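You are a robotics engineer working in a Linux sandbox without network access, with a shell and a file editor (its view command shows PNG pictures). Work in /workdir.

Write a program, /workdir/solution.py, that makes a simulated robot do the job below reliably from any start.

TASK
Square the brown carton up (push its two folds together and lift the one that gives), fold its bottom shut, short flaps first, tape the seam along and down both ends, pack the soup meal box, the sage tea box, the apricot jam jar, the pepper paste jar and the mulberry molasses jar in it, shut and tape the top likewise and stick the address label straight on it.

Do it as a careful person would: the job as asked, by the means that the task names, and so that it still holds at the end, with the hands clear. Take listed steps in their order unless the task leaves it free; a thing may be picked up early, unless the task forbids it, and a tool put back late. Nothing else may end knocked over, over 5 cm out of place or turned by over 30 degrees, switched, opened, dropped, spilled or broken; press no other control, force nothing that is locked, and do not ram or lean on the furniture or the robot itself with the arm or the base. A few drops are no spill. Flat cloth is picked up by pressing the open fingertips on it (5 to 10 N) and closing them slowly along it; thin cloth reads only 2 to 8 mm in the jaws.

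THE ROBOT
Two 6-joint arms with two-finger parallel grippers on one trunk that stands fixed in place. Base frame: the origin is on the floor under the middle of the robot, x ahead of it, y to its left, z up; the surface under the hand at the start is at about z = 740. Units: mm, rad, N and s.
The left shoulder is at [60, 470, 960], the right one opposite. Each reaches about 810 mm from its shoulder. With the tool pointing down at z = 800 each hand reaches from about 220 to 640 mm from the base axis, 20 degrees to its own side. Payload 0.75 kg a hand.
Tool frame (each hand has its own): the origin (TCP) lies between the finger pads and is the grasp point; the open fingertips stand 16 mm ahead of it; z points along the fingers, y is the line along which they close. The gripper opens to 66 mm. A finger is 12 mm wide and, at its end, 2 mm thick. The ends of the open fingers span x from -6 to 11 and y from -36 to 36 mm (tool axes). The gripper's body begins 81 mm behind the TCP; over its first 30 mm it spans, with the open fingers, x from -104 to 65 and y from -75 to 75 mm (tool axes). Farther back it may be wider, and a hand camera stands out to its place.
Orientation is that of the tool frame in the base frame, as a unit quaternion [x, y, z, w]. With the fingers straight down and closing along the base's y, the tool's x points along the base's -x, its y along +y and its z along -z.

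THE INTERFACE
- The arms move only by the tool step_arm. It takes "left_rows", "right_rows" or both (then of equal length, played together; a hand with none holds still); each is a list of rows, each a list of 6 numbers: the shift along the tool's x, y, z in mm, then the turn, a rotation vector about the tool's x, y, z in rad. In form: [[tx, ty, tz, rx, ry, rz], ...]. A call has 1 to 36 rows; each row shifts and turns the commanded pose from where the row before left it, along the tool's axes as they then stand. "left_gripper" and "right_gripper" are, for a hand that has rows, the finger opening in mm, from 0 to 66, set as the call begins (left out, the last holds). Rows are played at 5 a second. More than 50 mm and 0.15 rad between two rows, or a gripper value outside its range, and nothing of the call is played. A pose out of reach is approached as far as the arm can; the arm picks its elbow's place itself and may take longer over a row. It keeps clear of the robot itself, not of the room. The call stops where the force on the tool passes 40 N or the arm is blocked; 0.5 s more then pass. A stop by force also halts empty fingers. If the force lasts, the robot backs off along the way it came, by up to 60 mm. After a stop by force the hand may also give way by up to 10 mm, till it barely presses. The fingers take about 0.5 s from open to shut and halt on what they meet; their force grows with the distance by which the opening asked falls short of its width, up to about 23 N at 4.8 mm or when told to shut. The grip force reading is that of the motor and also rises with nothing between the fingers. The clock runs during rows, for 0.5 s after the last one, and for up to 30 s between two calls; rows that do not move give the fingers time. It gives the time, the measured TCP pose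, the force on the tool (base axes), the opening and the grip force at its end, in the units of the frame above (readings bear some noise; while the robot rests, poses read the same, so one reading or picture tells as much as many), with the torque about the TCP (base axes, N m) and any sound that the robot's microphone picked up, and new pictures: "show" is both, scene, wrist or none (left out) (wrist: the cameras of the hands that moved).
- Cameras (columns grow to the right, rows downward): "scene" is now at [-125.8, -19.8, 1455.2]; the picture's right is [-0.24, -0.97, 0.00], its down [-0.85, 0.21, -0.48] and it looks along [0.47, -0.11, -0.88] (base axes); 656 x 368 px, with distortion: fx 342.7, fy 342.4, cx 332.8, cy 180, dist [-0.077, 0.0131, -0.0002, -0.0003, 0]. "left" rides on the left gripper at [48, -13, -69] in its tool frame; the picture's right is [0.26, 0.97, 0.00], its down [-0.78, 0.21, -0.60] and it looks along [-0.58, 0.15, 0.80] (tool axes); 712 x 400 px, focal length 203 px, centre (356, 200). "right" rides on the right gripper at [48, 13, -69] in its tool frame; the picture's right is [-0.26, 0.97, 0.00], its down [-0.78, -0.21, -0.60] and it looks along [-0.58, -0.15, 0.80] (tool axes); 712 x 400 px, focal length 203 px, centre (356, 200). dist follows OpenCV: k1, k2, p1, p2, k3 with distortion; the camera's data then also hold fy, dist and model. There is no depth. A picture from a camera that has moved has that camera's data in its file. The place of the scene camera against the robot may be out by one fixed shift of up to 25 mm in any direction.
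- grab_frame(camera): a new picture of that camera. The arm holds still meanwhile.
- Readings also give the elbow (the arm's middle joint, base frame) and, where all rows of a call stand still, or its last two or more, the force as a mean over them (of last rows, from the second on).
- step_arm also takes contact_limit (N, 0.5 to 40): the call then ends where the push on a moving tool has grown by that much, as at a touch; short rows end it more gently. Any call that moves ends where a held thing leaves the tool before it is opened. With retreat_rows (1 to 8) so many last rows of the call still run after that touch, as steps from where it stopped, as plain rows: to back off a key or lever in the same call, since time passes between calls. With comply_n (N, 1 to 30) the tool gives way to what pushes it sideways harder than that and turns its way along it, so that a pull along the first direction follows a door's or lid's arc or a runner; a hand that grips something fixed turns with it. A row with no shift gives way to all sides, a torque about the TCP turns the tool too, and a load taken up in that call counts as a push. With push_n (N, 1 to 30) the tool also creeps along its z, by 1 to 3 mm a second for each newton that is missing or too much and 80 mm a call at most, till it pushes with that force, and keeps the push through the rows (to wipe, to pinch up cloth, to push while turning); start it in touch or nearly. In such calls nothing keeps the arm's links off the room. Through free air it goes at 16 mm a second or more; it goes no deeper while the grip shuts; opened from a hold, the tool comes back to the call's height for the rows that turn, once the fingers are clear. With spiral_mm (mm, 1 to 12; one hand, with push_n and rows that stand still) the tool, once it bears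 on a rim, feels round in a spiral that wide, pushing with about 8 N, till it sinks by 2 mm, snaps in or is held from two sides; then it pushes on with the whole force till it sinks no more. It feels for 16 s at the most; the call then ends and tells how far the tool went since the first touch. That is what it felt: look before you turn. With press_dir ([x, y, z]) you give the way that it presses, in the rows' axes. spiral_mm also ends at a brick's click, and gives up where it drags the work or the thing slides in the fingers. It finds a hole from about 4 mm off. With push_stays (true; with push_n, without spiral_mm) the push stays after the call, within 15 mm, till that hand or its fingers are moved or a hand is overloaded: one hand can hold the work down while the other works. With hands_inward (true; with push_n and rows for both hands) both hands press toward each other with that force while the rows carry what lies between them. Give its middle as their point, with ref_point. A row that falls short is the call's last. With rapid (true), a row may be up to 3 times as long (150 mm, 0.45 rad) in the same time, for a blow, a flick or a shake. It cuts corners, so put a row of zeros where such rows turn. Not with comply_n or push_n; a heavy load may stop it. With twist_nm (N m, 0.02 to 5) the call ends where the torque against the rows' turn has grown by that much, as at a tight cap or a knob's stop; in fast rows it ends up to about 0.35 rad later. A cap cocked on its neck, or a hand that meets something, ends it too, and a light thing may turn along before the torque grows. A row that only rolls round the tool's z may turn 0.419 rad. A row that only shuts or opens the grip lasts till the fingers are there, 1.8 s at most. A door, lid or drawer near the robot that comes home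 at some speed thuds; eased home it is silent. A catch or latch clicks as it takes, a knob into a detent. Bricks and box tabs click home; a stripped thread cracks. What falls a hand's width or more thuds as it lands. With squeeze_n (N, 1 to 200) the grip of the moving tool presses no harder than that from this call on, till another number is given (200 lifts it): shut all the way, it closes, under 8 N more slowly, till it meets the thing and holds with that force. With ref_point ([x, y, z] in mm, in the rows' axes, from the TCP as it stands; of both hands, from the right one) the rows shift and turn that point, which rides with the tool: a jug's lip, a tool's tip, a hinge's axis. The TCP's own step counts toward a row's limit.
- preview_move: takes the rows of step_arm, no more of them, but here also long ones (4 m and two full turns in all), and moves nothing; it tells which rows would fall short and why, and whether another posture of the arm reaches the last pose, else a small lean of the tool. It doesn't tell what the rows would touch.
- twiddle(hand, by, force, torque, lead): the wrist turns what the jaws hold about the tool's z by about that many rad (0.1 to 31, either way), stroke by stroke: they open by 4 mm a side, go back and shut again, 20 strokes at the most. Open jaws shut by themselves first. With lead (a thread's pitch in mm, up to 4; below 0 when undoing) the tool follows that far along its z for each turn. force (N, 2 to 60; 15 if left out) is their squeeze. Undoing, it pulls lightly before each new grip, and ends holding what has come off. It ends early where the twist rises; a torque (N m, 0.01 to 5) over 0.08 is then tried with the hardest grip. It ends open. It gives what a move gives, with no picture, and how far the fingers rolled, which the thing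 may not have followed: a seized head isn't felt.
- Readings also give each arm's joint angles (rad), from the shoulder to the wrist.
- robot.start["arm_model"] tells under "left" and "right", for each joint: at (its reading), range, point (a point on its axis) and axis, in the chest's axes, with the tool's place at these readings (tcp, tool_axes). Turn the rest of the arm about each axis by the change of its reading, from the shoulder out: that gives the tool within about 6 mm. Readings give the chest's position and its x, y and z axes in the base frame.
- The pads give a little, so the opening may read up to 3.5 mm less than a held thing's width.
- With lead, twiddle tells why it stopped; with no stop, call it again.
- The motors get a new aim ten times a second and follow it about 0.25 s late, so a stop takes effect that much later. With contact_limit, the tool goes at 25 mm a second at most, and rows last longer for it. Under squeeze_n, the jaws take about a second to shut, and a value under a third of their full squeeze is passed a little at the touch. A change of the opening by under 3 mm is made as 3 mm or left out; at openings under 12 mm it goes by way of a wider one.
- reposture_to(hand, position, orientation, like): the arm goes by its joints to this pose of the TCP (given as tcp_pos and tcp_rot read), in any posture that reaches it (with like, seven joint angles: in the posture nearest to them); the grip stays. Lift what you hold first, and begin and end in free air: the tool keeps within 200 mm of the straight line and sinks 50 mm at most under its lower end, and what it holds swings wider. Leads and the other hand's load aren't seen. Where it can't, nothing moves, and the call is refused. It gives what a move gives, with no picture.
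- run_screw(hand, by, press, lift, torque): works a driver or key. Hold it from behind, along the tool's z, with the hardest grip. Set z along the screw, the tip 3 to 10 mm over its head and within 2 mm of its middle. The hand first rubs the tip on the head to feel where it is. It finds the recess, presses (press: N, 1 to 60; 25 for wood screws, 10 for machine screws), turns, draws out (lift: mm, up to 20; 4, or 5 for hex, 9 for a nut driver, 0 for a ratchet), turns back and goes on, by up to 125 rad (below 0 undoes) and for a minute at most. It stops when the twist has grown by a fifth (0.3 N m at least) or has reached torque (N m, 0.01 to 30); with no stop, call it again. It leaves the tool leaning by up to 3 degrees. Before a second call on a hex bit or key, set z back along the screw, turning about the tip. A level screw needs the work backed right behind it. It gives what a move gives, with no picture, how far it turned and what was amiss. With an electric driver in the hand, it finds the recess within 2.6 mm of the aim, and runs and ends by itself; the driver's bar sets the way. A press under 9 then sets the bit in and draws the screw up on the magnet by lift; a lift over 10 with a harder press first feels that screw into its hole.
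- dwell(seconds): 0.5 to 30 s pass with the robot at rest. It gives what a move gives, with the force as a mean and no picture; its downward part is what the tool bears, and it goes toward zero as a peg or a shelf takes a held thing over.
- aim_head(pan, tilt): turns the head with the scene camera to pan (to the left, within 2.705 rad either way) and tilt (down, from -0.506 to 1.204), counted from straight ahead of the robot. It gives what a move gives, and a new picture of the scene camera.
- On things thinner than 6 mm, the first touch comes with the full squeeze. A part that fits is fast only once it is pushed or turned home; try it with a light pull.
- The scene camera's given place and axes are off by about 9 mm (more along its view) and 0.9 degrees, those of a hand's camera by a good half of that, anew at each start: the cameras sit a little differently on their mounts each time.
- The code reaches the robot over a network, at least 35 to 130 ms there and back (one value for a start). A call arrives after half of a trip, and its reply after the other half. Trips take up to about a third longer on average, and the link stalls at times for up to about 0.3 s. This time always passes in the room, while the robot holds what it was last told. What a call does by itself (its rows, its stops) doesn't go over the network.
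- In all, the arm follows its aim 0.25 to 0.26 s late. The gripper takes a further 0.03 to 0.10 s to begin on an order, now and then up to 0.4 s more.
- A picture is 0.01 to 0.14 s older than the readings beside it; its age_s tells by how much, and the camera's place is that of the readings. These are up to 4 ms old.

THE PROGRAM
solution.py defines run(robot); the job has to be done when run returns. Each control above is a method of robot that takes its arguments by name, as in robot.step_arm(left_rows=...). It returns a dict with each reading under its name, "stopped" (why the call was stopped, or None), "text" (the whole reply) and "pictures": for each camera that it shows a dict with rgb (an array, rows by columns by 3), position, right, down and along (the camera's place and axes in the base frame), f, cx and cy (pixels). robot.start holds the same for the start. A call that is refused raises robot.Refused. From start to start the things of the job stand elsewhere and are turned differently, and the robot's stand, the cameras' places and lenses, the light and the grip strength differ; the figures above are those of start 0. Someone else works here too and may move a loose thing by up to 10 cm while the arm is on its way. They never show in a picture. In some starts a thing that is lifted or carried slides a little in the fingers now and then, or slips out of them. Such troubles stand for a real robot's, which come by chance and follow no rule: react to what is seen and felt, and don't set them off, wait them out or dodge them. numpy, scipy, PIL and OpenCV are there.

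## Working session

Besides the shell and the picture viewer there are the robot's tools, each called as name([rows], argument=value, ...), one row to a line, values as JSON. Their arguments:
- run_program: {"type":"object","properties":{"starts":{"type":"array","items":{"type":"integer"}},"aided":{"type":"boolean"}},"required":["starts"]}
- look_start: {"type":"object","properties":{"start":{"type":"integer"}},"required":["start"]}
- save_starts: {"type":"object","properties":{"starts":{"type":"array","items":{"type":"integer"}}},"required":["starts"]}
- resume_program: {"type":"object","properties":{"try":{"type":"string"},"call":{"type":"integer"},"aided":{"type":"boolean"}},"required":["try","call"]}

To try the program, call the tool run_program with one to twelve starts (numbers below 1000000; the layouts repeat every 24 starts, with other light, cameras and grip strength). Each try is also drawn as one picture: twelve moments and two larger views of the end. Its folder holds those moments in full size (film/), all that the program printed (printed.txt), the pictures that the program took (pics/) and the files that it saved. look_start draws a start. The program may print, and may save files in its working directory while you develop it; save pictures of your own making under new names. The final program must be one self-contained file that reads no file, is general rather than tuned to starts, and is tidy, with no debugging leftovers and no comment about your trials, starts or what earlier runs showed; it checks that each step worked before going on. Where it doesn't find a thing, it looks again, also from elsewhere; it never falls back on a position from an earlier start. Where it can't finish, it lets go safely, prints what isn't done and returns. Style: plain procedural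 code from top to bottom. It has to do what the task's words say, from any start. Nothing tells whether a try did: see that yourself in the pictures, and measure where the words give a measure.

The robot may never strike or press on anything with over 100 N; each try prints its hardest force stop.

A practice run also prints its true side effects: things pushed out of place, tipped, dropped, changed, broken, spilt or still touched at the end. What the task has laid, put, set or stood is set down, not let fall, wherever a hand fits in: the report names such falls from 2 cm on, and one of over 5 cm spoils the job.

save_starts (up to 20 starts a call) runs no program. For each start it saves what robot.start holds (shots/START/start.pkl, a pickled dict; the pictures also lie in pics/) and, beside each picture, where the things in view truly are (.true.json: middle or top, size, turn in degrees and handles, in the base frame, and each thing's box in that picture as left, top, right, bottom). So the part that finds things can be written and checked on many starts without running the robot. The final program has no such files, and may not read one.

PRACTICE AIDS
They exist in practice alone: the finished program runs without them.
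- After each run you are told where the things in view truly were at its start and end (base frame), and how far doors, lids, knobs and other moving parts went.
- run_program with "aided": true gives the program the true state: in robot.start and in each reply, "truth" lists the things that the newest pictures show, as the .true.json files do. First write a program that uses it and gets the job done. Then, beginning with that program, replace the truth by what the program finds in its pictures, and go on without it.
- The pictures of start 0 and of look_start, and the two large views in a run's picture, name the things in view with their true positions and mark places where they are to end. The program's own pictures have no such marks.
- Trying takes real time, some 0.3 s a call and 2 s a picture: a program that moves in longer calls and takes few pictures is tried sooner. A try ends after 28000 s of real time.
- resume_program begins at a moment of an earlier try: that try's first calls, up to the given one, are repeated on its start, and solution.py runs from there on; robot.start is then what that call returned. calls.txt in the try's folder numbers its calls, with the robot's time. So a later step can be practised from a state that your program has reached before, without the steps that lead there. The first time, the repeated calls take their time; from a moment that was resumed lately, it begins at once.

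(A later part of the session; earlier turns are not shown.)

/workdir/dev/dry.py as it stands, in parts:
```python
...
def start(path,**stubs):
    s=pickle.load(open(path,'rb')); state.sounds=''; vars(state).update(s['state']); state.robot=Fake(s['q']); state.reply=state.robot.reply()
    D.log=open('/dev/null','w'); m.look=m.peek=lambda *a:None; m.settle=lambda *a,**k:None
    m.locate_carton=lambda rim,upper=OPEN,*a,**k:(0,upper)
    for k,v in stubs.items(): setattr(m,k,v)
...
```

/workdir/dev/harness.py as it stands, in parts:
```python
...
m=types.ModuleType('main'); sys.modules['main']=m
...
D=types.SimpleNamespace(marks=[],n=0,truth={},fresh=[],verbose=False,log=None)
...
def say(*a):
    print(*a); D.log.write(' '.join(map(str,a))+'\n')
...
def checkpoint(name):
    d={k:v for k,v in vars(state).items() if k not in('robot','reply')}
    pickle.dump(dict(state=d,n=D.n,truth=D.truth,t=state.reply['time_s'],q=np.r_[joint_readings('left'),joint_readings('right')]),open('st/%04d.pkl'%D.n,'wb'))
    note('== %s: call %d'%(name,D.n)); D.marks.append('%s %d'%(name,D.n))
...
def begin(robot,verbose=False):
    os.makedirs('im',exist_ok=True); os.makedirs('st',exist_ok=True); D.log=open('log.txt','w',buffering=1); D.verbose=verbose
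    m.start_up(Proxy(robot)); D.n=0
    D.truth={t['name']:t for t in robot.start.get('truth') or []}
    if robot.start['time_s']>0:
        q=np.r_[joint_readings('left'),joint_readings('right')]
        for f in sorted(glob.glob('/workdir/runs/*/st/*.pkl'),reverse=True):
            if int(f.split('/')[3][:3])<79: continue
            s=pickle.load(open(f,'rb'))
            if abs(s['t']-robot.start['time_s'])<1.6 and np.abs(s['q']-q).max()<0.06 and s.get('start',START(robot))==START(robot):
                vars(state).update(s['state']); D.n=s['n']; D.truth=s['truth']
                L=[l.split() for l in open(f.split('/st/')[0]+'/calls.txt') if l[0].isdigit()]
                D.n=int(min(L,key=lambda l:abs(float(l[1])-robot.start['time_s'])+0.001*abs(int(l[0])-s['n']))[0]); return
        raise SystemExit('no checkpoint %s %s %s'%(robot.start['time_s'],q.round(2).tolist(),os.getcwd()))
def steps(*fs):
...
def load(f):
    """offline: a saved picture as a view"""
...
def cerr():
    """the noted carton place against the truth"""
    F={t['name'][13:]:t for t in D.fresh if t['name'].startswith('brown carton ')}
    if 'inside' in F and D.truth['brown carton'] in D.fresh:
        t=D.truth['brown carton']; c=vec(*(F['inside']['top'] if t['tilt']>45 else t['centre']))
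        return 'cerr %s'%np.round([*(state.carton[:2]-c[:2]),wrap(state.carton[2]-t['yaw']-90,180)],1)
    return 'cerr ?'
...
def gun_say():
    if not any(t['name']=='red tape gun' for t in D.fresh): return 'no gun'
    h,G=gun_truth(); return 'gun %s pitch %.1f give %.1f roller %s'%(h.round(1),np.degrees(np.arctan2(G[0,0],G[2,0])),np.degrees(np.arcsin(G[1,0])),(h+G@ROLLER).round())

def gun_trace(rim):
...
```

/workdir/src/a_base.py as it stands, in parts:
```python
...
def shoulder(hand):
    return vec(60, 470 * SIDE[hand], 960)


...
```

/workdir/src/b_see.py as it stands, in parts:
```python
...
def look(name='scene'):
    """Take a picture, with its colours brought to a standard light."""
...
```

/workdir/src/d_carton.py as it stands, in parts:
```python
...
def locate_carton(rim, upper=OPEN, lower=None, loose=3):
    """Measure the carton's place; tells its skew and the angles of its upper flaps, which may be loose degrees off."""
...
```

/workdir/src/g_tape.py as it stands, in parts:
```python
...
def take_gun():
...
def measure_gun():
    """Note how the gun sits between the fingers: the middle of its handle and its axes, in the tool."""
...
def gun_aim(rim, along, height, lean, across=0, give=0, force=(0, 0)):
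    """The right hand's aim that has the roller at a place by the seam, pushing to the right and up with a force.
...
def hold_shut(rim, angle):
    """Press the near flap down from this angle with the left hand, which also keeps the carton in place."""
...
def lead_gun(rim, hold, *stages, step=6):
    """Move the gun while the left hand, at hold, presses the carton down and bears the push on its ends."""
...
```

run_program(starts=[1,2,3,4], aided=true)

```text
start 1: the program ran to its end; ended at 452 s after 226 calls; force stops 0; side effects: pc carton front bottom is still touched; pc gun is still touched; picture: runs/130_start1/film.png
truly, at the start (base frame, mm): brown carton middle [395.0, -125.0, 742.0], turned -90.0 degrees; soup meal box middle [389.0, 46.0, 754.0], turned 100.0 degrees; brown carton inside top [350.0, -125.0, 818.0], turned -90.0 degrees; sage tea box middle [405.0, 160.0, 753.0], turned -90.0 degrees; apricot jam jar middle [375.0, 254.0, 770.0], turned 74.0 degrees; pepper paste jar middle [564.0, -27.0, 770.0], turned -94.0 degrees; mulberry molasses jar middle [284.0, 251.0, 770.0], turned -175.0 degrees; address label middle [520.0, 85.0, 815.0], turned -90.0 degrees; brown carton left wall middle [395.0, -90.0, 748.0], turned to 2.0 degrees (shut 90.0, open 0.0); brown carton left bottom flap middle [310.0, -90.0, 748.0], turned to 0.0 degrees (shut 90.0, open 0.0); brown carton left top flap middle [480.0, -90.0, 748.0], turned to 0.0 degrees (shut 90.0, open 0.0); brown carton front bottom flap middle [306.0, -125.0, 742.0], turned to 0.0 degrees (shut 90.0, open 0.0); brown carton front top flap middle [484.0, -125.0, 742.0], turned to 0.0 degrees (shut 90.0, open 0.0); brown carton back wall middle [395.0,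 -275.0, 751.0], turned to 178.0 degrees (shut 90.0, open 0.0); brown carton back bottom flap middle [306.0, -275.0, 751.0], turned to 0.0 degrees (shut 90.0, open 0.0); brown carton back top flap middle [484.0, -275.0, 751.0], turned to 0.0 degrees (shut 90.0, open 0.0)
truly, at the end (base frame, mm): brown carton middle [278.0, -173.0, 866.0], turned -92.0 degrees; soup meal box middle [587.0, 436.0, 754.0], turned 90.0 degrees; brown carton inside top [355.0, -175.0, 911.0], turned -92.0 degrees; sage tea box middle [487.0, 436.0, 753.0], turned -90.0 degrees; apricot jam jar middle [375.0, 254.0, 770.0], turned 74.0 degrees; pepper paste jar middle [386.0, 435.0, 770.0], turned -124.0 degrees; mulberry molasses jar middle [284.0, 251.0, 770.0], turned -175.0 degrees; address label middle [520.0, 85.0, 815.0], turned -90.0 degrees; brown carton front bottom flap middle [316.0, -174.0, 917.0], turned to 90.3 degrees (shut 90.0, open 0.0); brown carton left bottom flap middle [356.0, -102.0, 913.0], turned to 90.0 degrees (shut 90.0, open 0.0); brown carton left wall middle [358.0, -64.0, 866.0], turned to 89.4 degrees (shut 90.0, open 0.0); red tape gun middle [366.0, -20.0, 1016.0], turned 88.0 degrees; brown carton back bottom flap middle [401.0, -177.0, 941.0], turned to 51.8 degrees (shut 90.0, open 0.0); brown carton right bottom flap middle [353.0, -249.0, 913.0], turned to 90.0 degrees (shut 90.0, open 0.0); brown carton front top flap middle [277.0, -173.0, 778.0], turned to -1.3 degrees (shut 90.0, open 0.0); brown carton back wall middle [432.0, -178.0, 866.0], turned to 90.6 degrees (shut 90.0, open 0.0)
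truly, parts that move: brown carton left wall turns from 90 (shut) to 0 (open) degrees: 2 at the start, 2 to 135.1 on the way, 89.4 at the end; brown carton left bottom flap turns from 90 (shut) to 0 (open) degrees: 0 at the start, 0 to 109.5 on the way, 90 at the end; brown carton left top flap turns from 90 (shut) to 0 (open) degrees: 0 at the start, 0 to 0 on the way, -0 at the end; brown carton front bottom flap turns from 90 (shut) to 0 (open) degrees: 0 at the start, -1.4 to 90.3 on the way, 90.3 at the end; brown carton front top flap turns from 90 (shut) to 0 (open) degrees: 0 at the start, -3 to 3.6 on the way, -1.3 at the end; brown carton back wall turns from 90 (shut) to 0 (open) degrees: 178 at the start, 45 to 178 on the way, 90.6 at the end; brown carton back bottom flap turns from 90 (shut) to 0 (open) degrees: 0 at the start, -16.8 to 90.3 on the way, 51.8 at the end; brown carton back top flap turns from 90 (shut) to 0 (open) degrees: 0 at the start, 0 to 5.3 on the way, 2 at the end
FAILED tape Trouble("a place is out of the right arm's reach") [('tape', 180), ('tape_seam', 119), ('lead_gun', 104), ('gun_aim', 76), ('pressing', 199)]
get_ready 3 calibrate 49 survey 50 clear_goods 111 square_up 155 stand_bottom_up 167 fold_shut 203 failed 225

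start 2: the program ran to its end; ended at 408 s after 214 calls; force stops 0; side effects: pc gun is still touched; picture: runs/130_start2/film.png
truly, at the start (base frame, mm): brown carton middle [462.0, -178.0, 742.0], turned -61.0 degrees; soup meal box middle [467.0, 75.0, 754.0], turned 82.0 degrees; brown carton inside top [423.0, -200.0, 818.0], turned -61.0 degrees; sage tea box middle [364.0, 56.0, 753.0], turned 161.0 degrees; apricot jam jar middle [447.0, 167.0, 770.0], turned -81.0 degrees; pepper paste jar middle [564.0, 270.0, 770.0], turned 8.0 degrees; mulberry molasses jar middle [408.0, 289.0, 770.0], turned -156.0 degrees; address label middle [646.0, 110.0, 815.0], turned -62.0 degrees; brown carton left bottom flap middle [371.0, -189.0, 748.0], turned to 0.0 degrees (shut 90.0, open 0.0); brown carton front bottom flap middle [385.0, -221.0, 742.0], turned to 0.0 degrees (shut 90.0, open 0.0); brown carton left wall middle [445.0, -147.0, 748.0], turned to 2.0 degrees (shut 90.0, open 0.0); brown carton left top flap middle [519.0, -106.0, 748.0], turned to 0.0 degrees (shut 90.0, open 0.0); brown carton front top flap middle [540.0, -135.0, 742.0], turned to 0.0 degrees (shut 90.0, open 0.0); brown carton back bottom flap middle [458.0, -352.0, 751.0], turned to 0.0 degrees (shut 90.0, open 0.0); brown carton back wall middle [535.0, -309.0, 751.0], turned to 178.0 degrees (shut 90.0, open 0.0); label feeder middle [669.0, 122.0, 777.0], turned -62.0 degrees
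truly, at the end (base frame, mm): brown carton middle [311.0, -172.0, 866.0], turned -89.0 degrees; soup meal box middle [488.0, 430.0, 754.0], turned 90.0 degrees; sage tea box middle [384.0, 428.0, 753.0], turned -89.0 degrees; apricot jam jar middle [584.0, 431.0, 770.0], turned -35.0 degrees; pepper paste jar middle [564.0, 270.0, 770.0], turned 8.0 degrees; mulberry molasses jar middle [408.0, 289.0, 770.0], turned -156.0 degrees; address label middle [646.0, 110.0, 815.0], turned -62.0 degrees; red tape gun middle [726.0, -467.0, 922.0], turned 8.0 degrees; leaflet middle [835.0, -249.0, 873.0], turned -90.0 degrees; brown carton right bottom flap middle [390.0, -247.0, 915.0], turned to 88.1 degrees (shut 90.0, open 0.0); brown carton back bottom flap middle [434.0, -174.0, 940.0], turned to 52.3 degrees (shut 90.0, open 0.0); brown carton back wall middle [465.0, -173.0, 866.0], turned to 91.3 degrees (shut 90.0, open 0.0); brown carton back top flap middle [464.0, -174.0, 778.0], turned to 1.6 degrees (shut 90.0, open 0.0)
truly, parts that move: brown carton left bottom flap turns from 90 (shut) to 0 (open) degrees: 0 at the start, 0 to 109.5 on the way, 88.1 at the end; brown carton front bottom flap turns from 90 (shut) to 0 (open) degrees: 0 at the start, -0.4 to 90.3 on the way, 52.4 at the end; brown carton left wall turns from 90 (shut) to 0 (open) degrees: 2 at the start, 2 to 135.1 on the way, 88.7 at the end; brown carton left top flap turns from 90 (shut) to 0 (open) degrees: 0 at the start, 0 to 0 on the way, 0 at the end; brown carton front top flap turns from 90 (shut) to 0 (open) degrees: 0 at the start, -2.6 to 4.3 on the way, 0.5 at the end; brown carton back bottom flap turns from 90 (shut) to 0 (open) degrees: 0 at the start, -16 to 90.3 on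 the way, 52.3 at the end; brown carton back wall turns from 90 (shut) to 0 (open) degrees: 178 at the start, 45 to 178 on the way, 91.3 at the end; brown carton back top flap turns from 90 (shut) to 0 (open) degrees: 0 at the start, 0 to 6.6 on the way, 1.6 at the end
#174 fold_short_flaps.both l[334 -96 941] F[-2  2  1] w35 r[ 343 -258  940] F[ 0 -2  2] w35 STOP stopped in row 4 (left hand): the held thing left the tool; the comman
#177 fold_short_flaps.both l[336 -94 937] F[-2  4  2] w28 r[ 342 -259  935] F[ 0 -2  0] w24 STOP stopped in row 4 (right hand): the held thing left the tool; the comma
FAILED tape Trouble("a place is out of the right arm's reach") [('tape', 178), ('take_gun', 36), ('nudge', 326), ('go', 322), ('_logged', 114), ('move', 281), ('orders_for', 271)]
get_ready 3 calibrate 48 survey 49 clear_goods 92 square_up 152 stand_bottom_up 164 fold_shut 203 failed 213

start 3: the program ran to its end; ended at 1200 s after 575 calls; force stops 0; side effects: none; picture: runs/130_start3/film.png
truly, at the start (base frame, mm): soup meal box middle [485.0, 230.0, 754.0], turned 58.0 degrees; brown carton inside top [436.0, -172.0, 818.0], turned -121.0 degrees; sage tea box middle [405.0, 124.0, 753.0], turned -106.0 degrees; apricot jam jar middle [323.0, -24.0, 770.0], turned -71.0 degrees; pepper paste jar middle [474.0, 19.0, 770.0], turned 57.0 degrees; mulberry molasses jar middle [321.0, 260.0, 770.0], turned -96.0 degrees; address label middle [595.0, 72.0, 815.0], turned -61.0 degrees; brown carton front bottom flap middle [398.0, -150.0, 742.0], turned to 0.0 degrees (shut 90.0, open 0.0); brown carton left bottom flap middle [419.0, -122.0, 748.0], turned to 0.0 degrees (shut 90.0, open 0.0); brown carton back bottom flap middle [321.0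, -279.0, 751.0], turned to 0.0 degrees (shut 90.0, open 0.0); label feeder middle [617.0, 85.0, 777.0], turned -61.0 degrees; brown carton left wall middle [492.0, -165.0, 748.0], turned to 2.0 degrees (shut 90.0, open 0.0); brown carton back wall middle [398.0, -324.0, 751.0], turned to 178.0 degrees (shut 90.0, open 0.0)
truly, at the end (base frame, mm): brown carton middle [427.0, -170.0, 792.0], turned -88.0 degrees; address label middle [381.0, -169.0, 845.0], turned -180.0 degrees; brown carton right top flap middle [353.0, -246.0, 839.0], turned to 90.0 degrees (shut 90.0, open 0.0); brown carton right wall middle [354.0, -285.0, 792.0], turned to 90.0 degrees (shut 90.0, open 0.0); red tape gun middle [471.0, -553.0, 769.0], turned 9.0 degrees; brown carton back top flap middle [312.0, -174.0, 843.0], turned to 90.3 degrees (shut 90.0, open 0.0)
truly, parts that move: brown carton front bottom flap turns from 90 (shut) to 0 (open) degrees: 0 at the start, -0.3 to 90.3 on the way, 90.1 at the end; brown carton left bottom flap turns from 90 (shut) to 0 (open) degrees: 0 at the start, 0 to 100.9 on the way, 89.7 at the end; brown carton back bottom flap turns from 90 (shut) to 0 (open) degrees: 0 at the start, -16.8 to 90.3 on the way, 90 at the end; brown carton left wall turns from 90 (shut) to 0 (open) degrees: 2 at the start, 2 to 135 on the way, 90 at the end; brown carton back wall turns from 90 (shut) to 0 (open) degrees: 178 at the start, 45 to 178 on the way, 90 at the end; brown carton back top flap turns from 90 (shut) to 0 (open) degrees: 0 at the start, -93.3 to 90.3 on the way, 90.3 at the end; brown carton left top flap turns from 90 (shut) to 0 (open) degrees: 0 at the start, -102.8 to 101.9 on the way, 90 at the end; brown carton front top flap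 turns from 90 (shut) to 0 (open) degrees: 0 at the start, -102.4 to 90.3 on the way, 90.3 at the end
#447 fold_short_flaps.both l[304 -94 859] F[ 1 -1  1] w26 r[ 304 -258  863] F[-1 -2  2] w25 STOP stopped in row 3 (right hand): the held thing left the tool; the comma
get_ready 3 calibrate 48 survey 49 clear_goods 93 square_up 166 stand_bottom_up 178 fold_shut 214 tape 271 turn_over 289 stand_top_up 301 spread_flaps 323 pack 341 pack 359 pack 377 pack 395 pack 417 push_carton 424 fold_shut 473 tape 530 stick_label 575

start 4: the program ran to its end; ended at 517 s after 260 calls; force stops 0; side effects: pc carton front bottom is still touched; pc gun is still touched; picture: runs/130_start4/film.png
truly, at the start (base frame, mm): brown carton middle [344.0, -171.0, 742.0], turned -62.0 degrees; soup meal box middle [406.0, 44.0, 754.0], turned -85.0 degrees; brown carton inside top [305.0, -193.0, 818.0], turned -62.0 degrees; sage tea box middle [533.0, 246.0, 753.0], turned -175.0 degrees; apricot jam jar middle [290.0, 29.0, 770.0], turned -85.0 degrees; pepper paste jar middle [372.0, 189.0, 770.0], turned -111.0 degrees; mulberry molasses jar middle [348.0, 314.0, 770.0], turned -172.0 degrees; address label middle [520.0, 62.0, 815.0], turned -112.0 degrees; brown carton left wall middle [328.0, -140.0, 748.0], turned to 2.0 degrees (shut 90.0, open 0.0); brown carton left top flap middle [403.0, -100.0, 748.0], turned to 0.0 degrees (shut 90.0, open 0.0); brown carton front top flap middle [423.0, -129.0, 742.0], turned to 0.0 degrees (shut 90.0, open 0.0); brown carton left bottom flap middle [253.0, -181.0, 748.0], turned to 0.0 degrees (shut 90.0, open 0.0); brown carton front bottom flap middle [266.0, -213.0, 742.0], turned to 0.0 degrees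 (shut 90.0, open 0.0); brown carton back wall middle [415.0, -304.0, 751.0], turned to 178.0 degrees (shut 90.0, open 0.0); brown carton back top flap middle [493.0, -262.0, 751.0], turned to 0.0 degrees (shut 90.0, open 0.0); label feeder middle [544.0, 53.0, 777.0], turned -112.0 degrees
truly, at the end (base frame, mm): brown carton middle [320.0, -176.0, 866.0], turned -99.0 degrees; soup meal box middle [399.0, 432.0, 754.0], turned -89.0 degrees; brown carton inside top [395.0, -188.0, 911.0], turned -99.0 degrees; sage tea box middle [533.0, 246.0, 753.0], turned -175.0 degrees; apricot jam jar middle [499.0, 431.0, 770.0], turned 6.0 degrees; pepper paste jar middle [579.0, 434.0, 770.0], turned -65.0 degrees; mulberry molasses jar middle [348.0, 314.0, 770.0], turned -172.0 degrees; address label middle [520.0, 62.0, 815.0], turned -112.0 degrees; brown carton front bottom flap middle [357.0, -182.0, 917.0], turned to 90.3 degrees (shut 90.0, open 0.0); brown carton left bottom flap middle [409.0, -113.0, 913.0], turned to 90.0 degrees (shut 90.0, open 0.0); red tape gun middle [412.0, -461.0, 1114.0], turned -2.0 degrees; brown carton back bottom flap middle [442.0, -190.0, 940.0], turned to 52.7 degrees (shut 90.0, open 0.0); brown carton right bottom flap middle [382.0, -258.0, 913.0], turned to 90.0 degrees (shut 90.0, open 0.0); brown carton front top flap middle [321.0, -176.0, 778.0], turned to 2.3 degrees (shut 90.0, open 0.0); brown carton back wall middle [472.0, -195.0, 866.0], turned to 87.8 degrees (shut 90.0, open 0.0); brown carton right wall middle [378.0, -296.0, 866.0], turned to 92.2 degrees (shut 90.0, open 0.0)
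truly, parts that move: brown carton left wall turns from 90 (shut) to 0 (open) degrees: 2 at the start, 2 to 135.1 on the way, 92.2 at the end; brown carton left top flap turns from 90 (shut) to 0 (open) degrees: 0 at the start, 0 to 0 on the way, -0 at the end; brown carton front top flap turns from 90 (shut) to 0 (open) degrees: 0 at the start, -2 to 3.7 on the way, 2.3 at the end; brown carton left bottom flap turns from 90 (shut) to 0 (open) degrees: 0 at the start, 0 to 109.3 on the way, 90 at the end; brown carton front bottom flap turns from 90 (shut) to 0 (open) degrees: 0 at the start, 0 to 90.3 on the way, 90.3 at the end; brown carton back wall turns from 90 (shut) to 0 (open) degrees: 178 at the start, 45 to 178 on the way, 87.8 at the end; brown carton back top flap turns from 90 (shut) to 0 (open) degrees: 0 at the start, 0 to 5.1 on the way, 1.3 at the end; brown carton back bottom flap turns from 90 (shut) to 0 (open) degrees: 0 at the start, -15.8 to 90.3 on the way, 52.7 at the end
#167 fold_short_flaps.both l[ 307 -100  937] F[0 2 0] w27 r[ 313 -264  937] F[-1 -1  2] w25 STOP stopped in row 3 (right hand): the held thing left the tool; the comma
#168 fold_short_flaps.both l[307 -99 936] F[-1  4  1] w26 r[ 314 -264  936] F[-1 -2  0] w25 STOP stopped in row 6 (left hand): the held thing left the tool; the comman
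FAILED tape Trouble("a place is out of the right arm's reach") [('tape', 180), ('tape_seam', 117), ('lead_gun', 104), ('gun_aim', 76), ('pressing', 199)]
get_ready 3 calibrate 48 survey 49 clear_goods 103 square_up 143 stand_bottom_up 155 fold_shut 193 failed 259
```

```bash
cd /workdir && ./lg 130_start1 fold_shut | tail -22; ./lg 130_start4 stand_bottom_up | tail -52|cut -c1-170; ./lg 130_start2 fold_shut | tail -8
```

```text
== fold_shut: call 203
#206 look => C[275, -170, 866] y-91 t90 bB52 bT2 fB52 rB88
#208 take_gun r[322 -539 807] F[0 -2 2] w66 lag [-2 0 0]
#209 take_gun r[332 -537 768] F[-4 0 3] w66 lag [-2 0 0]
#211 take_gun r[564 -496 999] F[-8 0 -6] w22
#212 take_gun r[584 -493 998] F[-6 0 -6] w22 lag [-1 -1 -4]
#213 nudge r[585 -490 1147] F[-9 -1 -9] w22 lag [-1 2 -5]
#214 measure_gun r[379 -481 1198] F[6 -1 2] w22 lag [-1 -1 -2]
#215 look => C[275, -170, 866] y-91 t90 bB52 fB52 rB88 => C[275, -170, 866] y-91 t90 bB52 fB52 rB88
 share 0.96
 carton [351. -174. -1.] skew -2 [53. 88. 51. 88.] cerr ?
#220 hold_shut l[262 -134 964] F[-2 9 0] w40 lag [0 2 -1]
#221 hold_shut l[283 -135 936] F[0 -1 26] w40 lag [5 -14 54] => C[278, -173, 866] y-92 t90 bB51 fB90 lB90 rB90
 share 0.94
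 carton [354. -176. -1.] skew -0 [90. 90. 51. 90.] cerr [-0.9 -1.1 1.1]
#223 lead_gun l[284 -135 935] F[-1 -1 24] w40 r[353 -69 1130] F[-7 -8 -10] w22
#224 lead_gun l[284 -135 935] F[-1 0 25] w40 r[353 -47 1109] F[-7 -10 -11] w22 lag [2 -2 -2] [6 -13 53]
#225 lead_gun l[284 -135 935] F[0 -6 27] w40 r[356 -52 1109] F[-6 -5 -9] w23 heard: rip lag [-5 10 0] [0 -18 56]
FAILED tape Trouble("a place is out of the right arm's reach") [('tape', 180), ('tape_seam', 119), ('lead_gun', 104), ('gun_aim', 76), ('pressing', 199)]
== failed: call 225 => C[278, -173, 866] y-92 t90 bB51 fB90 lB90 rB90
get_ready 3 calibrate 49 survey 50 clear_goods 111 square_up 155 stand_bottom_up 167 fold_shut 203 failed 225
#203 take_gun r[591 -489 1001] F[-8 0 -5] w22 lag [1 1 -1]
#204 nudge r[591 -489 1151] F[-9 1 -10] w22 lag [2 1 -1]
#205 measure_gun r[381 -479 1199] F[5 0 1] w22 lag [1 1 -1]
#206 look => C[272, -182, 866] y-89 t90 bB52 fB52 rB88 => C[272, -182, 866] y-89 t90 bB52 fB52 rB88
 share 0.91
 carton [352. -183. 1.] skew -1 [54. 88. 53. 88.] cerr ?
#211 hold_shut l[263 -148 965] F[-2 10 0] w40 lag [1 1 0]
#212 hold_shut l[283 -147 936] F[-1 1 25] w40 lag [6 -12 55] => C[275, -185, 866] y-90 t90 bB52 fB90 lB90 rB90
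 share 0.81
 carton [355. -187. 1.] skew -0 [90. 90. 52. 90.] cerr [3.2 -1.5 0.9]
#214 lead_gun l[283 -147 936] F[-2 0 25] w40 r[354 -76 1129] F[-5 -8 -10] w22
#215 lead_gun l[283 -147 936] F[0 0 26] w40 r[352 -53 1107] F[-6 -9 -10] w22 lag [-1 3 -2] [6 -12 55]
#216 lead_gun l[283 -147 936] F[-1 -8 27] w40 r[356 -60 1108] F[-6 -5 -10] w23 lag [-8 12 1] [0 -17 58]
#217 lead_gun l[283 -147 936] F[-1 -6 28] w40 r[357 -78 1148] F[-2 3 -7] w23 lag [-8 10 4] [0 -17 57]
#218 lead_gun l[280 -149 937] F[0 4 22] w40 r[360 -160 1168] F[7 5 2] w22
#219 lead_gun l[280 -149 937] F[1 5 23] w40 r[359 -161 1158] F[6 4 4] w22 lag [2 -1 4] [3 -15 56]
#220 lead_gun l[280 -149 937] F[-1 4 22] w40 r[356 -156 1158] F[-3 -3 3] w22 lag [-1 6 16] [3 -15 56]
#221 lead_gun l[282 -148 936] F[0 -5 24] w40 r[356 -359 1137] F[4 2 8] w22
#222 lead_gun l[282 -148 936] F[0 -4 24] w40 r[359 -427 1121] F[2 2 7] w23 lag [2 10 10] [4 -15 56]
#223 tape_seam l[340 -153 947] F[-2 -1 10] w40 lag [-6 -3 11]
#224 lead_gun l[345 -148 936] F[-2 4 23] w40 r[359 -428 1119] F[-1 -2 5] w23 lag [3 5 7] [6 -11 56]
#225 lead_gun l[345 -148 936] F[-3 3 23] w40 r[357 -499 1060] F[0 0 -1] w22 lag [1 -2 -2] [6 -11 57]
#226 lead_gun l[335 -156 936] F[0 4 18] w40 r[357 -482 1061] F[0 -6 -2] w23 heard: rip lag [3 -9 -4] [4 -13 54]
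#227 lead_gun l[334 -157 936] F[2 -1 20] w40 r[353 -481 1025] F[0 -6 -1] w23 heard: rip lag [1 -9 -5] [5 -13 54]
#228 lead_gun l[334 -158 937] F[2 -7 21] w40 r[353 -457 1051] F[0 -5 -7] w23 lag [1 -9 -3] [3 -14 55]
#229 lead_gun l[334 -157 936] F[2 -7 20] w40 r[354 -441 1064] F[0 -7 -5] w23 heard: snap lag [3 -11 -1] [3 -14 54]
#230 lead_gun l[345 -150 936] F[1 -5 25] w40 r[357 -455 1220] F[-5 0 -10] w23 lag [2 -1 -1] [6 -13 56]
#231 lift_off l[303 -117 1007] F[3 -11 0] w40 lag [0 1 1]
#233 put_gun_back r[592 -489 1030] F[0 0 -1] w22 lag [2 1 -2]
#234 put_gun_back r[346 -537 820] F[0 0 2] w22
#235 put_gun_back r[342 -539 770] F[-5 1 5] w22 lag [4 -3 2]
#237 put_gun_back r[310 -543 885] F[0 0 -3] w66 lag [2 -2 1]
 share 0.79
 carton [397. -182. -9.] skew 2 [89. 90. 90. 90.] cerr ? => C[319, -171, 866] y-99 t90 bB52 fB52 rB88
 taped 0.0
#243 look => C[319, -171, 866] y-99 t90 bB52 fB52 rB88
#245 take_gun r[333 -536 806] F[-4 2 2] w66 lag [0 0 -1]
#246 take_gun r[343 -534 768] F[-2 0 4] w66 lag [-1 0 0]
#248 take_gun r[576 -495 1002] F[-8 0 -6] w22
#249 take_gun r[595 -491 1000] F[-8 0 -4] w22 lag [0 -1 -2]
#250 nudge r[594 -491 1150] F[-10 1 -9] w22 lag [-1 -1 -2]
#251 measure_gun r[380 -479 1200] F[5 -2 0] w22 lag [0 1 0]
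#252 look => C[319, -171, 866] y-99 t90 bB52 fB52 rB88 => C[319, -171, 866] y-99 t90 bB52 fB52 rB88
 share 0.81
 carton [397. -182. -9.] skew 1 [90. 88. 90. 88.] cerr ?
#257 hold_shut l[334 -135 955] F[-5 9 1] w40 lag [0 -1 3]
#258 hold_shut l[335 -134 935] F[-2 1 24] w40 lag [6 -14 56] => C[320, -176, 866] y-99 t90 bB52 fB90 fT2 lB90 rB90
 share 0.86
 carton [399. -185. -9.] skew 3 [88. 90. 90. 90.] cerr [4. 3. -0.1]
FAILED tape Trouble("a place is out of the right arm's reach") [('tape', 180), ('tape_seam', 117), ('lead_gun', 104), ('gun_aim', 76), ('pressing', 199)]
== failed: call 259 => C[320, -176, 866] y-99 t90 bB52 fB90 fT2 lB90 rB90
get_ready 3 calibrate 48 survey 49 clear_goods 103 square_up 143 stand_bottom_up 155 fold_shut 193 failed 259
#206 look => C[311, -172, 866] y-89 t90 bB52 bT1 fB52 rB88
#208 take_gun r[414 -541 805] F[-4 0 2] w66 lag [-4 1 -2]
#210 take_gun r[428 -539 768] F[-4 2 3] w66 lag [0 1 0]
#212 take_gun r[657 -500 1000] F[-11 0 -6] w22
#213 take_gun r[678 -498 1001] F[-12 0 -5] w22 lag [-1 -2 -1]
FAILED tape Trouble("a place is out of the right arm's reach") [('tape', 178), ('take_gun', 36), ('nudge', 326), ('go', 322), ('_logged', 114), ('move', 281), ('orders_for', 271)]
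== failed: call 213 => C[311, -172, 866] y-89 t90 bB52 bT1 rB88
get_ready 3 calibrate 48 survey 49 clear_goods 92 square_up 152 stand_bottom_up 164 fold_shut 203 failed 213
```

View /workdir/runs/130_start3/film.png

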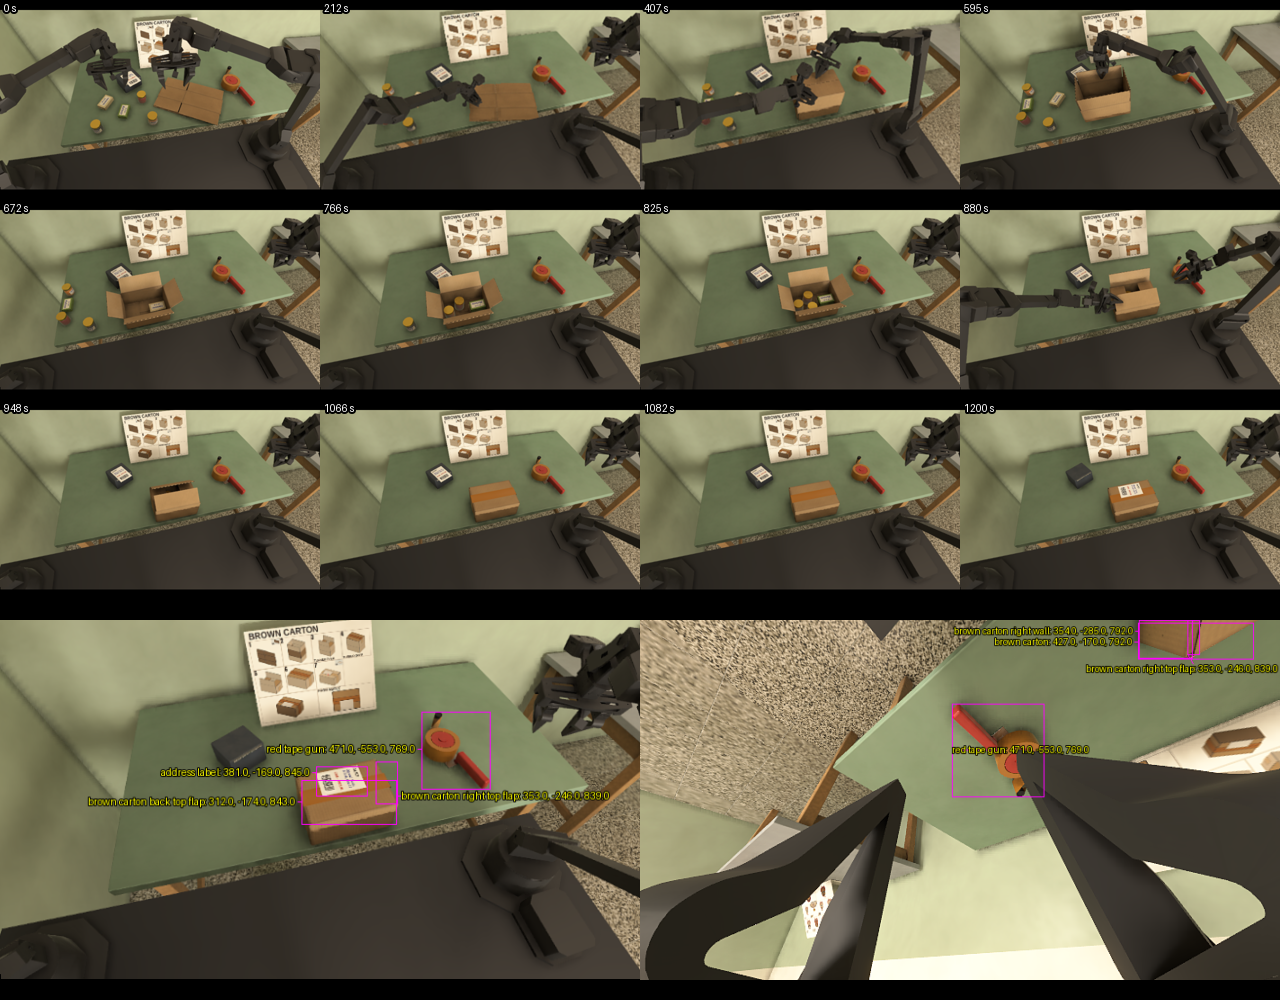

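```bash
cd /workdir && ./lg 130_start3 fold_shut | grep "lead_gun\|taped\|==\|carton" | cut -c1-150 | awk '/== tape/{c++} {print}' | grep -v "^ carton\|== pack" | head -60 | grep "rip\|snap\|taped\|=="; cat tmp/d6.py | head -20; cat > solution.py <<'E'
import sys; sys.path.insert(0,'/workdir/dev')
from harness import *
def probe():
    rim=BOTTOM_RIM
    take_gun(); measure_gun(); say(gun_say(), state.gun[0], np.degrees(np.arctan2(state.gun[1][0,0],state.gun[1][2,0])))
    _, angles = locate_carton(rim, vec(52, 88, 52, 88))
    hold = hold_shut(rim, angles[NEAR])
    locate_carton(rim, vec(90, 90, 52, 90)); say(cerr())
    checkpoint('held')
    gun_trace(rim)
    lead_gun(rim, hold, (150, 110, 30, 25), (-100, 100, 35, 25), (-150, 70, 35, 10), (-150, 0, 22, 6), (-142, -42, 11, 4), step=22)
    for st in ((-125, -42, 8, 4, 6, (5.5, 0)),(-125, -42, 8, 4, 6, (8, 0)),(-125, -36, 8, 4, 6, (8, 0)),(-125, -30, 8, 4, 6, (8, 0))):
        if 'rip' in lead_gun(rim, hold, st): break
    look('right'); look('left')
def run(robot):
    begin(robot); steps(probe); say(*D.marks)
E
```

```text
== fold_shut: call 214
#236 lead_gun l[285 -144 930] F[0 -2 26] w41 r[343 -61 1107] F[-5 -2 -10] w23 heard: rip lag [-9 13 2] [3 -14 52]
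#237 lead_gun l[286 -144 930] F[0 0 25] w40 r[341 -77 1144] F[1 9 -7] w23 heard: rip lag [-12 14 1] [3 -13 52]
#240 lead_gun l[280 -149 930] F[1 -2 20] w40 r[343 -162 1154] F[-3 -5 2] w22 heard: rip lag [0 1 13] [4 -14 50]
#241 lead_gun l[282 -147 930] F[0 0 21] w40 r[339 -362 1136] F[2 2 7] w23 heard: rip, rip, rip, rip, rip, rip
#242 lead_gun l[282 -147 931] F[0 0 20] w40 r[343 -431 1120] F[1 3 6] w23 heard: rip, rip lag [2 7 10] [5 -14 51]
#246 lead_gun l[336 -154 930] F[-1 7 18] w40 r[339 -483 1063] F[1 -7 -1] w23 heard: rip lag [1 -7 -1] [7 -10 48]
#247 lead_gun l[336 -157 930] F[2 0 16] w40 r[335 -482 1026] F[1 -8 -1] w23 heard: rip lag [-1 -8 -3] [9 -11 48]
#250 lead_gun l[336 -157 930] F[2 -1 18] w40 r[337 -431 1072] F[0 -8 -7] w23 heard: snap lag [1 -12 -1] [8 -12 48]
 taped 1.0
 taped 1.0
 taped 1.0
== tape: call 271 => C[279, -190, 866] y-90 t90 bB90 fB90 rB90
== turn_over: call 289
== stand_top_up: call 301 => C[433, -33, 792] y-91 t90
== spread_flaps: call 323
== push_carton: call 424 => C[426, -181, 792] y-90 t90 bT-46 rT-52
== fold_shut: call 473
#495 lead_gun l[278 -135 856] F[0 0 22] w40 r[338 -51 1031] F[-3 -3 -8] w23 heard: rip lag [-8 13 3] [3 -19 51]
#496 lead_gun l[278 -135 856] F[0 -3 22] w40 r[335 -66 1067] F[4 15 -2] w23 heard: rip lag [-13 15 1] [3 -19 51]
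#499 lead_gun l[271 -140 856] F[0 -1 14] w40 r[338 -152 1078] F[-2 -4 3] w23 heard: rip lag [2 3 13] [2 -19 48]
#500 lead_gun l[273 -139 857] F[1 -3 16] w40 r[334 -360 1060] F[3 2 7] w23 heard: rip, rip, rip, rip, rip, rip
#501 lead_gun l[273 -139 857] F[0 -2 15] w40 r[337 -418 1045] F[1 2 9] w23 heard: rip, rip lag [4 9 11] [3 -20 49]
#505 lead_gun l[329 -146 856] F[2 -3 9] w40 r[333 -472 985] F[1 -6 -3] w23 heard: rip lag [1 -6 -2] [6 -16 46]
#506 lead_gun l[328 -147 857] F[3 -3 9] w40 r[331 -470 956] F[0 -7 -1] w23 heard: rip lag [3 -6 -1] [7 -16 45]
#509 lead_gun l[329 -146 857] F[0 2 12] w40 r[330 -417 1000] F[-1 -7 -7] w23 heard: snap lag [0 -8 -2] [7 -16 45]
 taped 1.0
 taped 1.0
 taped 1.0
== tape: call 530 => C[425, -176, 792] y-90 t90 bT90 rT90
== stick_label: call 575
import sys; sys.path.insert(0,'/workdir/dev')
from dry import *
import itertools
ck=lambda run,k:sorted(glob.glob('/workdir/runs/%s*/st/*.pkl'%run))[k]
for x,y,yaw in ((340,-185,0),(372,-192,5),(408,-192,-5),(408,-178,5)):
  for rim in (BOTTOM_RIM,TOP_RIM):
    start(ck('118_start1',6),print=lambda *a:None)
    state.carton=vec(x,y,yaw); note_carton(rim+77); state.gun=(vec(-10,0,0),rot_y(17-90))
    for n in ['leaflet','label','tape gun']+(list(GOODS) if rim==TOP_RIM else []): del state.things[n]
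    print(x,y,yaw,rim,end=' '); run((fold_shut,rim))
```

resume_program(try="130_start4", call=193, aided=true)

```text
start 4: the program crashed; ended at 364 s after 0 calls; force stops 0; side effects: none; picture: runs/131_start4/film.png
truly, at the start (base frame, mm): brown carton middle [344.0, -171.0, 742.0], turned -62.0 degrees; soup meal box middle [406.0, 44.0, 754.0], turned -85.0 degrees; brown carton inside top [305.0, -193.0, 818.0], turned -62.0 degrees; sage tea box middle [533.0, 246.0, 753.0], turned -175.0 degrees; apricot jam jar middle [290.0, 29.0, 770.0], turned -85.0 degrees; pepper paste jar middle [372.0, 189.0, 770.0], turned -111.0 degrees; mulberry molasses jar middle [348.0, 314.0, 770.0], turned -172.0 degrees; address label middle [520.0, 62.0, 815.0], turned -112.0 degrees; brown carton left wall middle [328.0, -140.0, 748.0], turned to 2.0 degrees (shut 90.0, open 0.0); brown carton left top flap middle [403.0, -100.0, 748.0], turned to 0.0 degrees (shut 90.0, open 0.0); brown carton front top flap middle [423.0, -129.0, 742.0], turned to 0.0 degrees (shut 90.0, open 0.0); brown carton left bottom flap middle [253.0, -181.0, 748.0], turned to 0.0 degrees (shut 90.0, open 0.0); brown carton front bottom flap middle [266.0, -213.0, 742.0], turned to 0.0 degrees (shut 90.0, open 0.0); brown carton back wall middle [415.0, -304.0, 751.0], turned to 178.0 degrees (shut 90.0, open 0.0); brown carton back top flap middle [493.0, -262.0, 751.0], turned to 0.0 degrees (shut 90.0, open 0.0); label feeder middle [544.0, 53.0, 777.0], turned -112.0 degrees
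truly, at the end (base frame, mm): brown carton middle [263.0, -166.0, 866.0], turned -94.0 degrees; soup meal box middle [399.0, 432.0, 754.0], turned -89.0 degrees; sage tea box middle [533.0, 246.0, 753.0], turned -175.0 degrees; apricot jam jar middle [499.0, 431.0, 770.0], turned 6.0 degrees; pepper paste jar middle [579.0, 434.0, 770.0], turned -65.0 degrees; mulberry molasses jar middle [348.0, 314.0, 770.0], turned -172.0 degrees; address label middle [520.0, 62.0, 815.0], turned -112.0 degrees; brown carton right wall middle [331.0, -286.0, 866.0], turned to 88.2 degrees (shut 90.0, open 0.0); brown carton right bottom flap middle [335.0, -248.0, 914.0], turned to 88.5 degrees (shut 90.0, open 0.0); red tape gun middle [414.0, -506.0, 769.0], turned 10.0 degrees; brown carton front bottom flap middle [293.0, -168.0, 940.0], turned to 52.6 degrees (shut 90.0, open 0.0); brown carton right top flap middle [331.0, -286.0, 782.0], turned to 0.0 degrees (shut 90.0, open 0.0); brown carton back bottom flap middle [386.0, -180.0, 940.0], turned to 52.5 degrees (shut 90.0, open 0.0)
truly, parts that move: brown carton left wall turns from 90 (shut) to 0 (open) degrees: 2 at the start, 2 to 135.1 on the way, 88.2 at the end; brown carton left top flap turns from 90 (shut) to 0 (open) degrees: 0 at the start, 0 to 0 on the way, -0 at the end; brown carton front top flap turns from 90 (shut) to 0 (open) degrees: 0 at the start, -3.7 to 3.5 on the way, 0.5 at the end; brown carton left bottom flap turns from 90 (shut) to 0 (open) degrees: 0 at the start, 0 to 110 on the way, 88.5 at the end; brown carton front bottom flap turns from 90 (shut) to 0 (open) degrees: 0 at the start, 0 to 90.3 on the way, 52.6 at the end; brown carton back wall turns from 90 (shut) to 0 (open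) degrees: 178 at the start, 45 to 178 on the way, 91.8 at the end; brown carton back top flap turns from 90 (shut) to 0 (open) degrees: 0 at the start, 0 to 6.9 on the way, 2 at the end; brown carton back bottom flap turns from 90 (shut) to 0 (open) degrees: 0 at the start, -16.3 to 90.3 on the way, 52.5 at the end
no checkpoint 364.3 [-0.42, -0.77, 2.15, 0.05, 1.49, -0.16, -0.41, -0.77, 2.15, 0.03, 1.49, 0.01] /workdir/runs/131_start4
```

```bash
cd /workdir && ./ck 130; grep "^19[0-5] " runs/130_start4/calls.txt | cut -c1-80; python3 -c "
import pickle;s=pickle.load(open('runs/130_start4/st/0193.pkl','rb'));print(s['t'],s['q'].round(2))"
```

```text
s/130_start1 get_ready 3 | calibrate 49 | survey 49 | clear_goods 111 | square_up 154 | stand_bottom_up 167 | fold_shut 202 | failed 225
s/130_start2 get_ready 3 | calibrate 48 | survey 48 | clear_goods 92 | square_up 151 | stand_bottom_up 164 | fold_shut 202 | failed 213
s/130_start3 get_ready 3 | calibrate 48 | survey 48 | clear_goods 93 | square_up 165 | stand_bottom_up 178 | fold_shut 213 | tape 271 | turn_over 288 | stand_top_up 301 | spread_flaps 322 | pack 339 | pack 357 | pack 375 | pack 393 | pack 415 | push_carton 423 | fold_shut 472 | tape 530 | stick_label 573
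s/130_start4 get_ready 3 | calibrate 48 | survey 48 | clear_goods 103 | square_up 142 | stand_bottom_up 155 | fold_shut 192 | failed 258
190 361.4 s step_arm
191 364.1 s reposture_to
192 366.2 s reposture_to
193 366.3 s grab_frame
194 368.1 s reposture_to
195 369.9 s step_arm
366.2 [-0.42 -0.77  2.15  0.06  1.49 -0.16 -0.41 -0.77  2.15  0.04  1.49  0.  ]
```

```bash
cd /workdir && sed -i "s/abs(s\['t'\]-robot.start\['time_s'\])<1.6/abs(s['t']-robot.start['time_s'])<4 and ('_'+START(robot)+'\/') in f/" dev/harness.py && grep -n "time_s'\])<4" dev/harness.py | cut -c1-200; python3 - <<'E'
import sys; sys.path.insert(0,'/workdir/dev')
from dry import *
import itertools
start('/workdir/runs/130_start1/st/0225.pkl')
print(state.gun[0],np.degrees(np.arctan2(state.gun[1][0,0],state.gun[1][2,0])))
S=[(-100, 100, 35, 25), (-150, 70, 35, 10), (-150, 0, 22, 6), (-142, -42, 11, 4),(-125, -42, 8, 4, 6),(-125, -4, 12, 5, 6),(-134, 4, 16, 6, 2), (-134, 35, 22, 12), (-130, 76, 26, 24), (-98, 76, 26, 24),(-98,15,26,4,5),(104, 15, 44, 3, 6),(125,-50,55,-4,-6),(125,-50,26,-4,-6)]
m.pressing=lambda h,p,*a:p
for c in ((354,-176,-1),(350,-200,0),(385,-175,0),(385,-200,0),(410,-200,0),(410,-215,0)):
    state.carton=vec(*c); out=[]
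    for s in S:
        p,R=m.gun_aim(BOTTOM_RIM,*s); w=p-HAND*R[:,2]-shoulder('right'); out.append(round(np.linalg.norm(w)))
    print(c,out)
state.carton=vec(354,-176,-1); p,R=m.gun_aim(BOTTOM_RIM,*S[5]); print(p,R[:,2],p-HAND*R[:,2]-shoulder('right'))
E
```

```text
65:            if abs(s['t']-robot.start['time_s'])<4 and ('_'+START(robot)+'/') in f and np.abs(s['q']-q).max()<0.06 and s.get('start',START(robot))==START(robot):
[-8.1  0.   3.2] 7.662147507725443
(354, -176, -1) [543, 531, 553, 582, 603, 605, 585, 571, 583, 569, 526, 415, 345, 390]
(350, -200, 0) [535, 520, 537, 564, 583, 587, 568, 557, 571, 558, 513, 422, 361, 392]
(385, -175, 0) [561, 548, 569, 597, 616, 619, 599, 587, 599, 586, 543, 439, 374, 414]
(385, -200, 0) [554, 538, 555, 581, 600, 604, 585, 574, 589, 576, 532, 444, 386, 416]
(410, -200, 0) [568, 553, 569, 594, 612, 616, 598, 588, 602, 590, 546, 461, 405, 433]
(410, -215, 0) [564, 547, 561, 585, 603, 608, 590, 581, 597, 585, 540, 464, 413, 435]
[ 352.4  -66.9 1149. ] [ 0.1  0.1 -1. ] [265.6 383.1 385.8]
```

resume_program(try="130_start4", call=193, aided=true)

```text
start 4: the program ran to its end; ended at 389 s after 14 calls; force stops 0; side effects: pc gun is still touched; picture: runs/132_start4/film.png
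truly, at the start (base frame, mm): brown carton middle [344.0, -171.0, 742.0], turned -62.0 degrees; soup meal box middle [406.0, 44.0, 754.0], turned -85.0 degrees; brown carton inside top [305.0, -193.0, 818.0], turned -62.0 degrees; sage tea box middle [533.0, 246.0, 753.0], turned -175.0 degrees; apricot jam jar middle [290.0, 29.0, 770.0], turned -85.0 degrees; pepper paste jar middle [372.0, 189.0, 770.0], turned -111.0 degrees; mulberry molasses jar middle [348.0, 314.0, 770.0], turned -172.0 degrees; address label middle [520.0, 62.0, 815.0], turned -112.0 degrees; brown carton left wall middle [328.0, -140.0, 748.0], turned to 2.0 degrees (shut 90.0, open 0.0); brown carton left top flap middle [403.0, -100.0, 748.0], turned to 0.0 degrees (shut 90.0, open 0.0); brown carton front top flap middle [423.0, -129.0, 742.0], turned to 0.0 degrees (shut 90.0, open 0.0); brown carton left bottom flap middle [253.0, -181.0, 748.0], turned to 0.0 degrees (shut 90.0, open 0.0); brown carton front bottom flap middle [266.0, -213.0, 742.0], turned to 0.0 degrees (shut 90.0, open 0.0); brown carton back wall middle [415.0, -304.0, 751.0], turned to 178.0 degrees (shut 90.0, open 0.0); brown carton back top flap middle [493.0, -262.0, 751.0], turned to 0.0 degrees (shut 90.0, open 0.0); label feeder middle [544.0, 53.0, 777.0], turned -112.0 degrees
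truly, at the end (base frame, mm): brown carton middle [263.0, -166.0, 866.0], turned -94.0 degrees; soup meal box middle [399.0, 432.0, 754.0], turned -89.0 degrees; sage tea box middle [533.0, 246.0, 753.0], turned -175.0 degrees; apricot jam jar middle [499.0, 431.0, 770.0], turned 6.0 degrees; pepper paste jar middle [579.0, 434.0, 770.0], turned -65.0 degrees; mulberry molasses jar middle [348.0, 314.0, 770.0], turned -172.0 degrees; address label middle [520.0, 62.0, 815.0], turned -112.0 degrees; red tape gun middle [412.0, -463.0, 1114.0], turned -3.0 degrees; brown carton right bottom flap middle [335.0, -248.0, 914.0], turned to 88.5 degrees (shut 90.0, open 0.0); brown carton right wall middle [331.0, -286.0, 866.0], turned to 88.2 degrees (shut 90.0, open 0.0); brown carton back bottom flap middle [386.0, -180.0, 940.0], turned to 52.5 degrees (shut 90.0, open 0.0); brown carton front bottom flap middle [293.0, -168.0, 940.0], turned to 52.6 degrees (shut 90.0, open 0.0); brown carton back wall middle [416.0, -182.0, 866.0], turned to 91.8 degrees (shut 90.0, open 0.0)
truly, parts that move: brown carton left wall turns from 90 (shut) to 0 (open) degrees: 2 at the start, 2 to 2 on the way, 2 at the end; brown carton left top flap turns from 90 (shut) to 0 (open) degrees: 0 at the start, 0 to 0 on the way, 0 at the end; brown carton front top flap turns from 90 (shut) to 0 (open) degrees: 0 at the start, 0 to 0.5 on the way, 0.5 at the end; brown carton left bottom flap turns from 90 (shut) to 0 (open) degrees: 0 at the start, 0 to 88.5 on the way, 88.5 at the end; brown carton front bottom flap turns from 90 (shut) to 0 (open) degrees: 0 at the start, 0 to 52.6 on the way, 52.6 at the end; brown carton back wall turns from 90 (shut) to 0 (open) degrees: 178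 at the start, 91.8 to 178 on the way, 91.8 at the end; brown carton back top flap turns from 90 (shut) to 0 (open) degrees: 0 at the start, 0 to 0 on the way, 0 at the end; brown carton right wall turns from 90 (shut) to 0 (open) degrees: 88.2 at the start, 88.2 to 88.2 on the way, 88.2 at the end
FAILED probe Trouble('the tape gun is not in the hand as it should be') [('probe', 5), ('measure_gun', 60)]
failed 204
```

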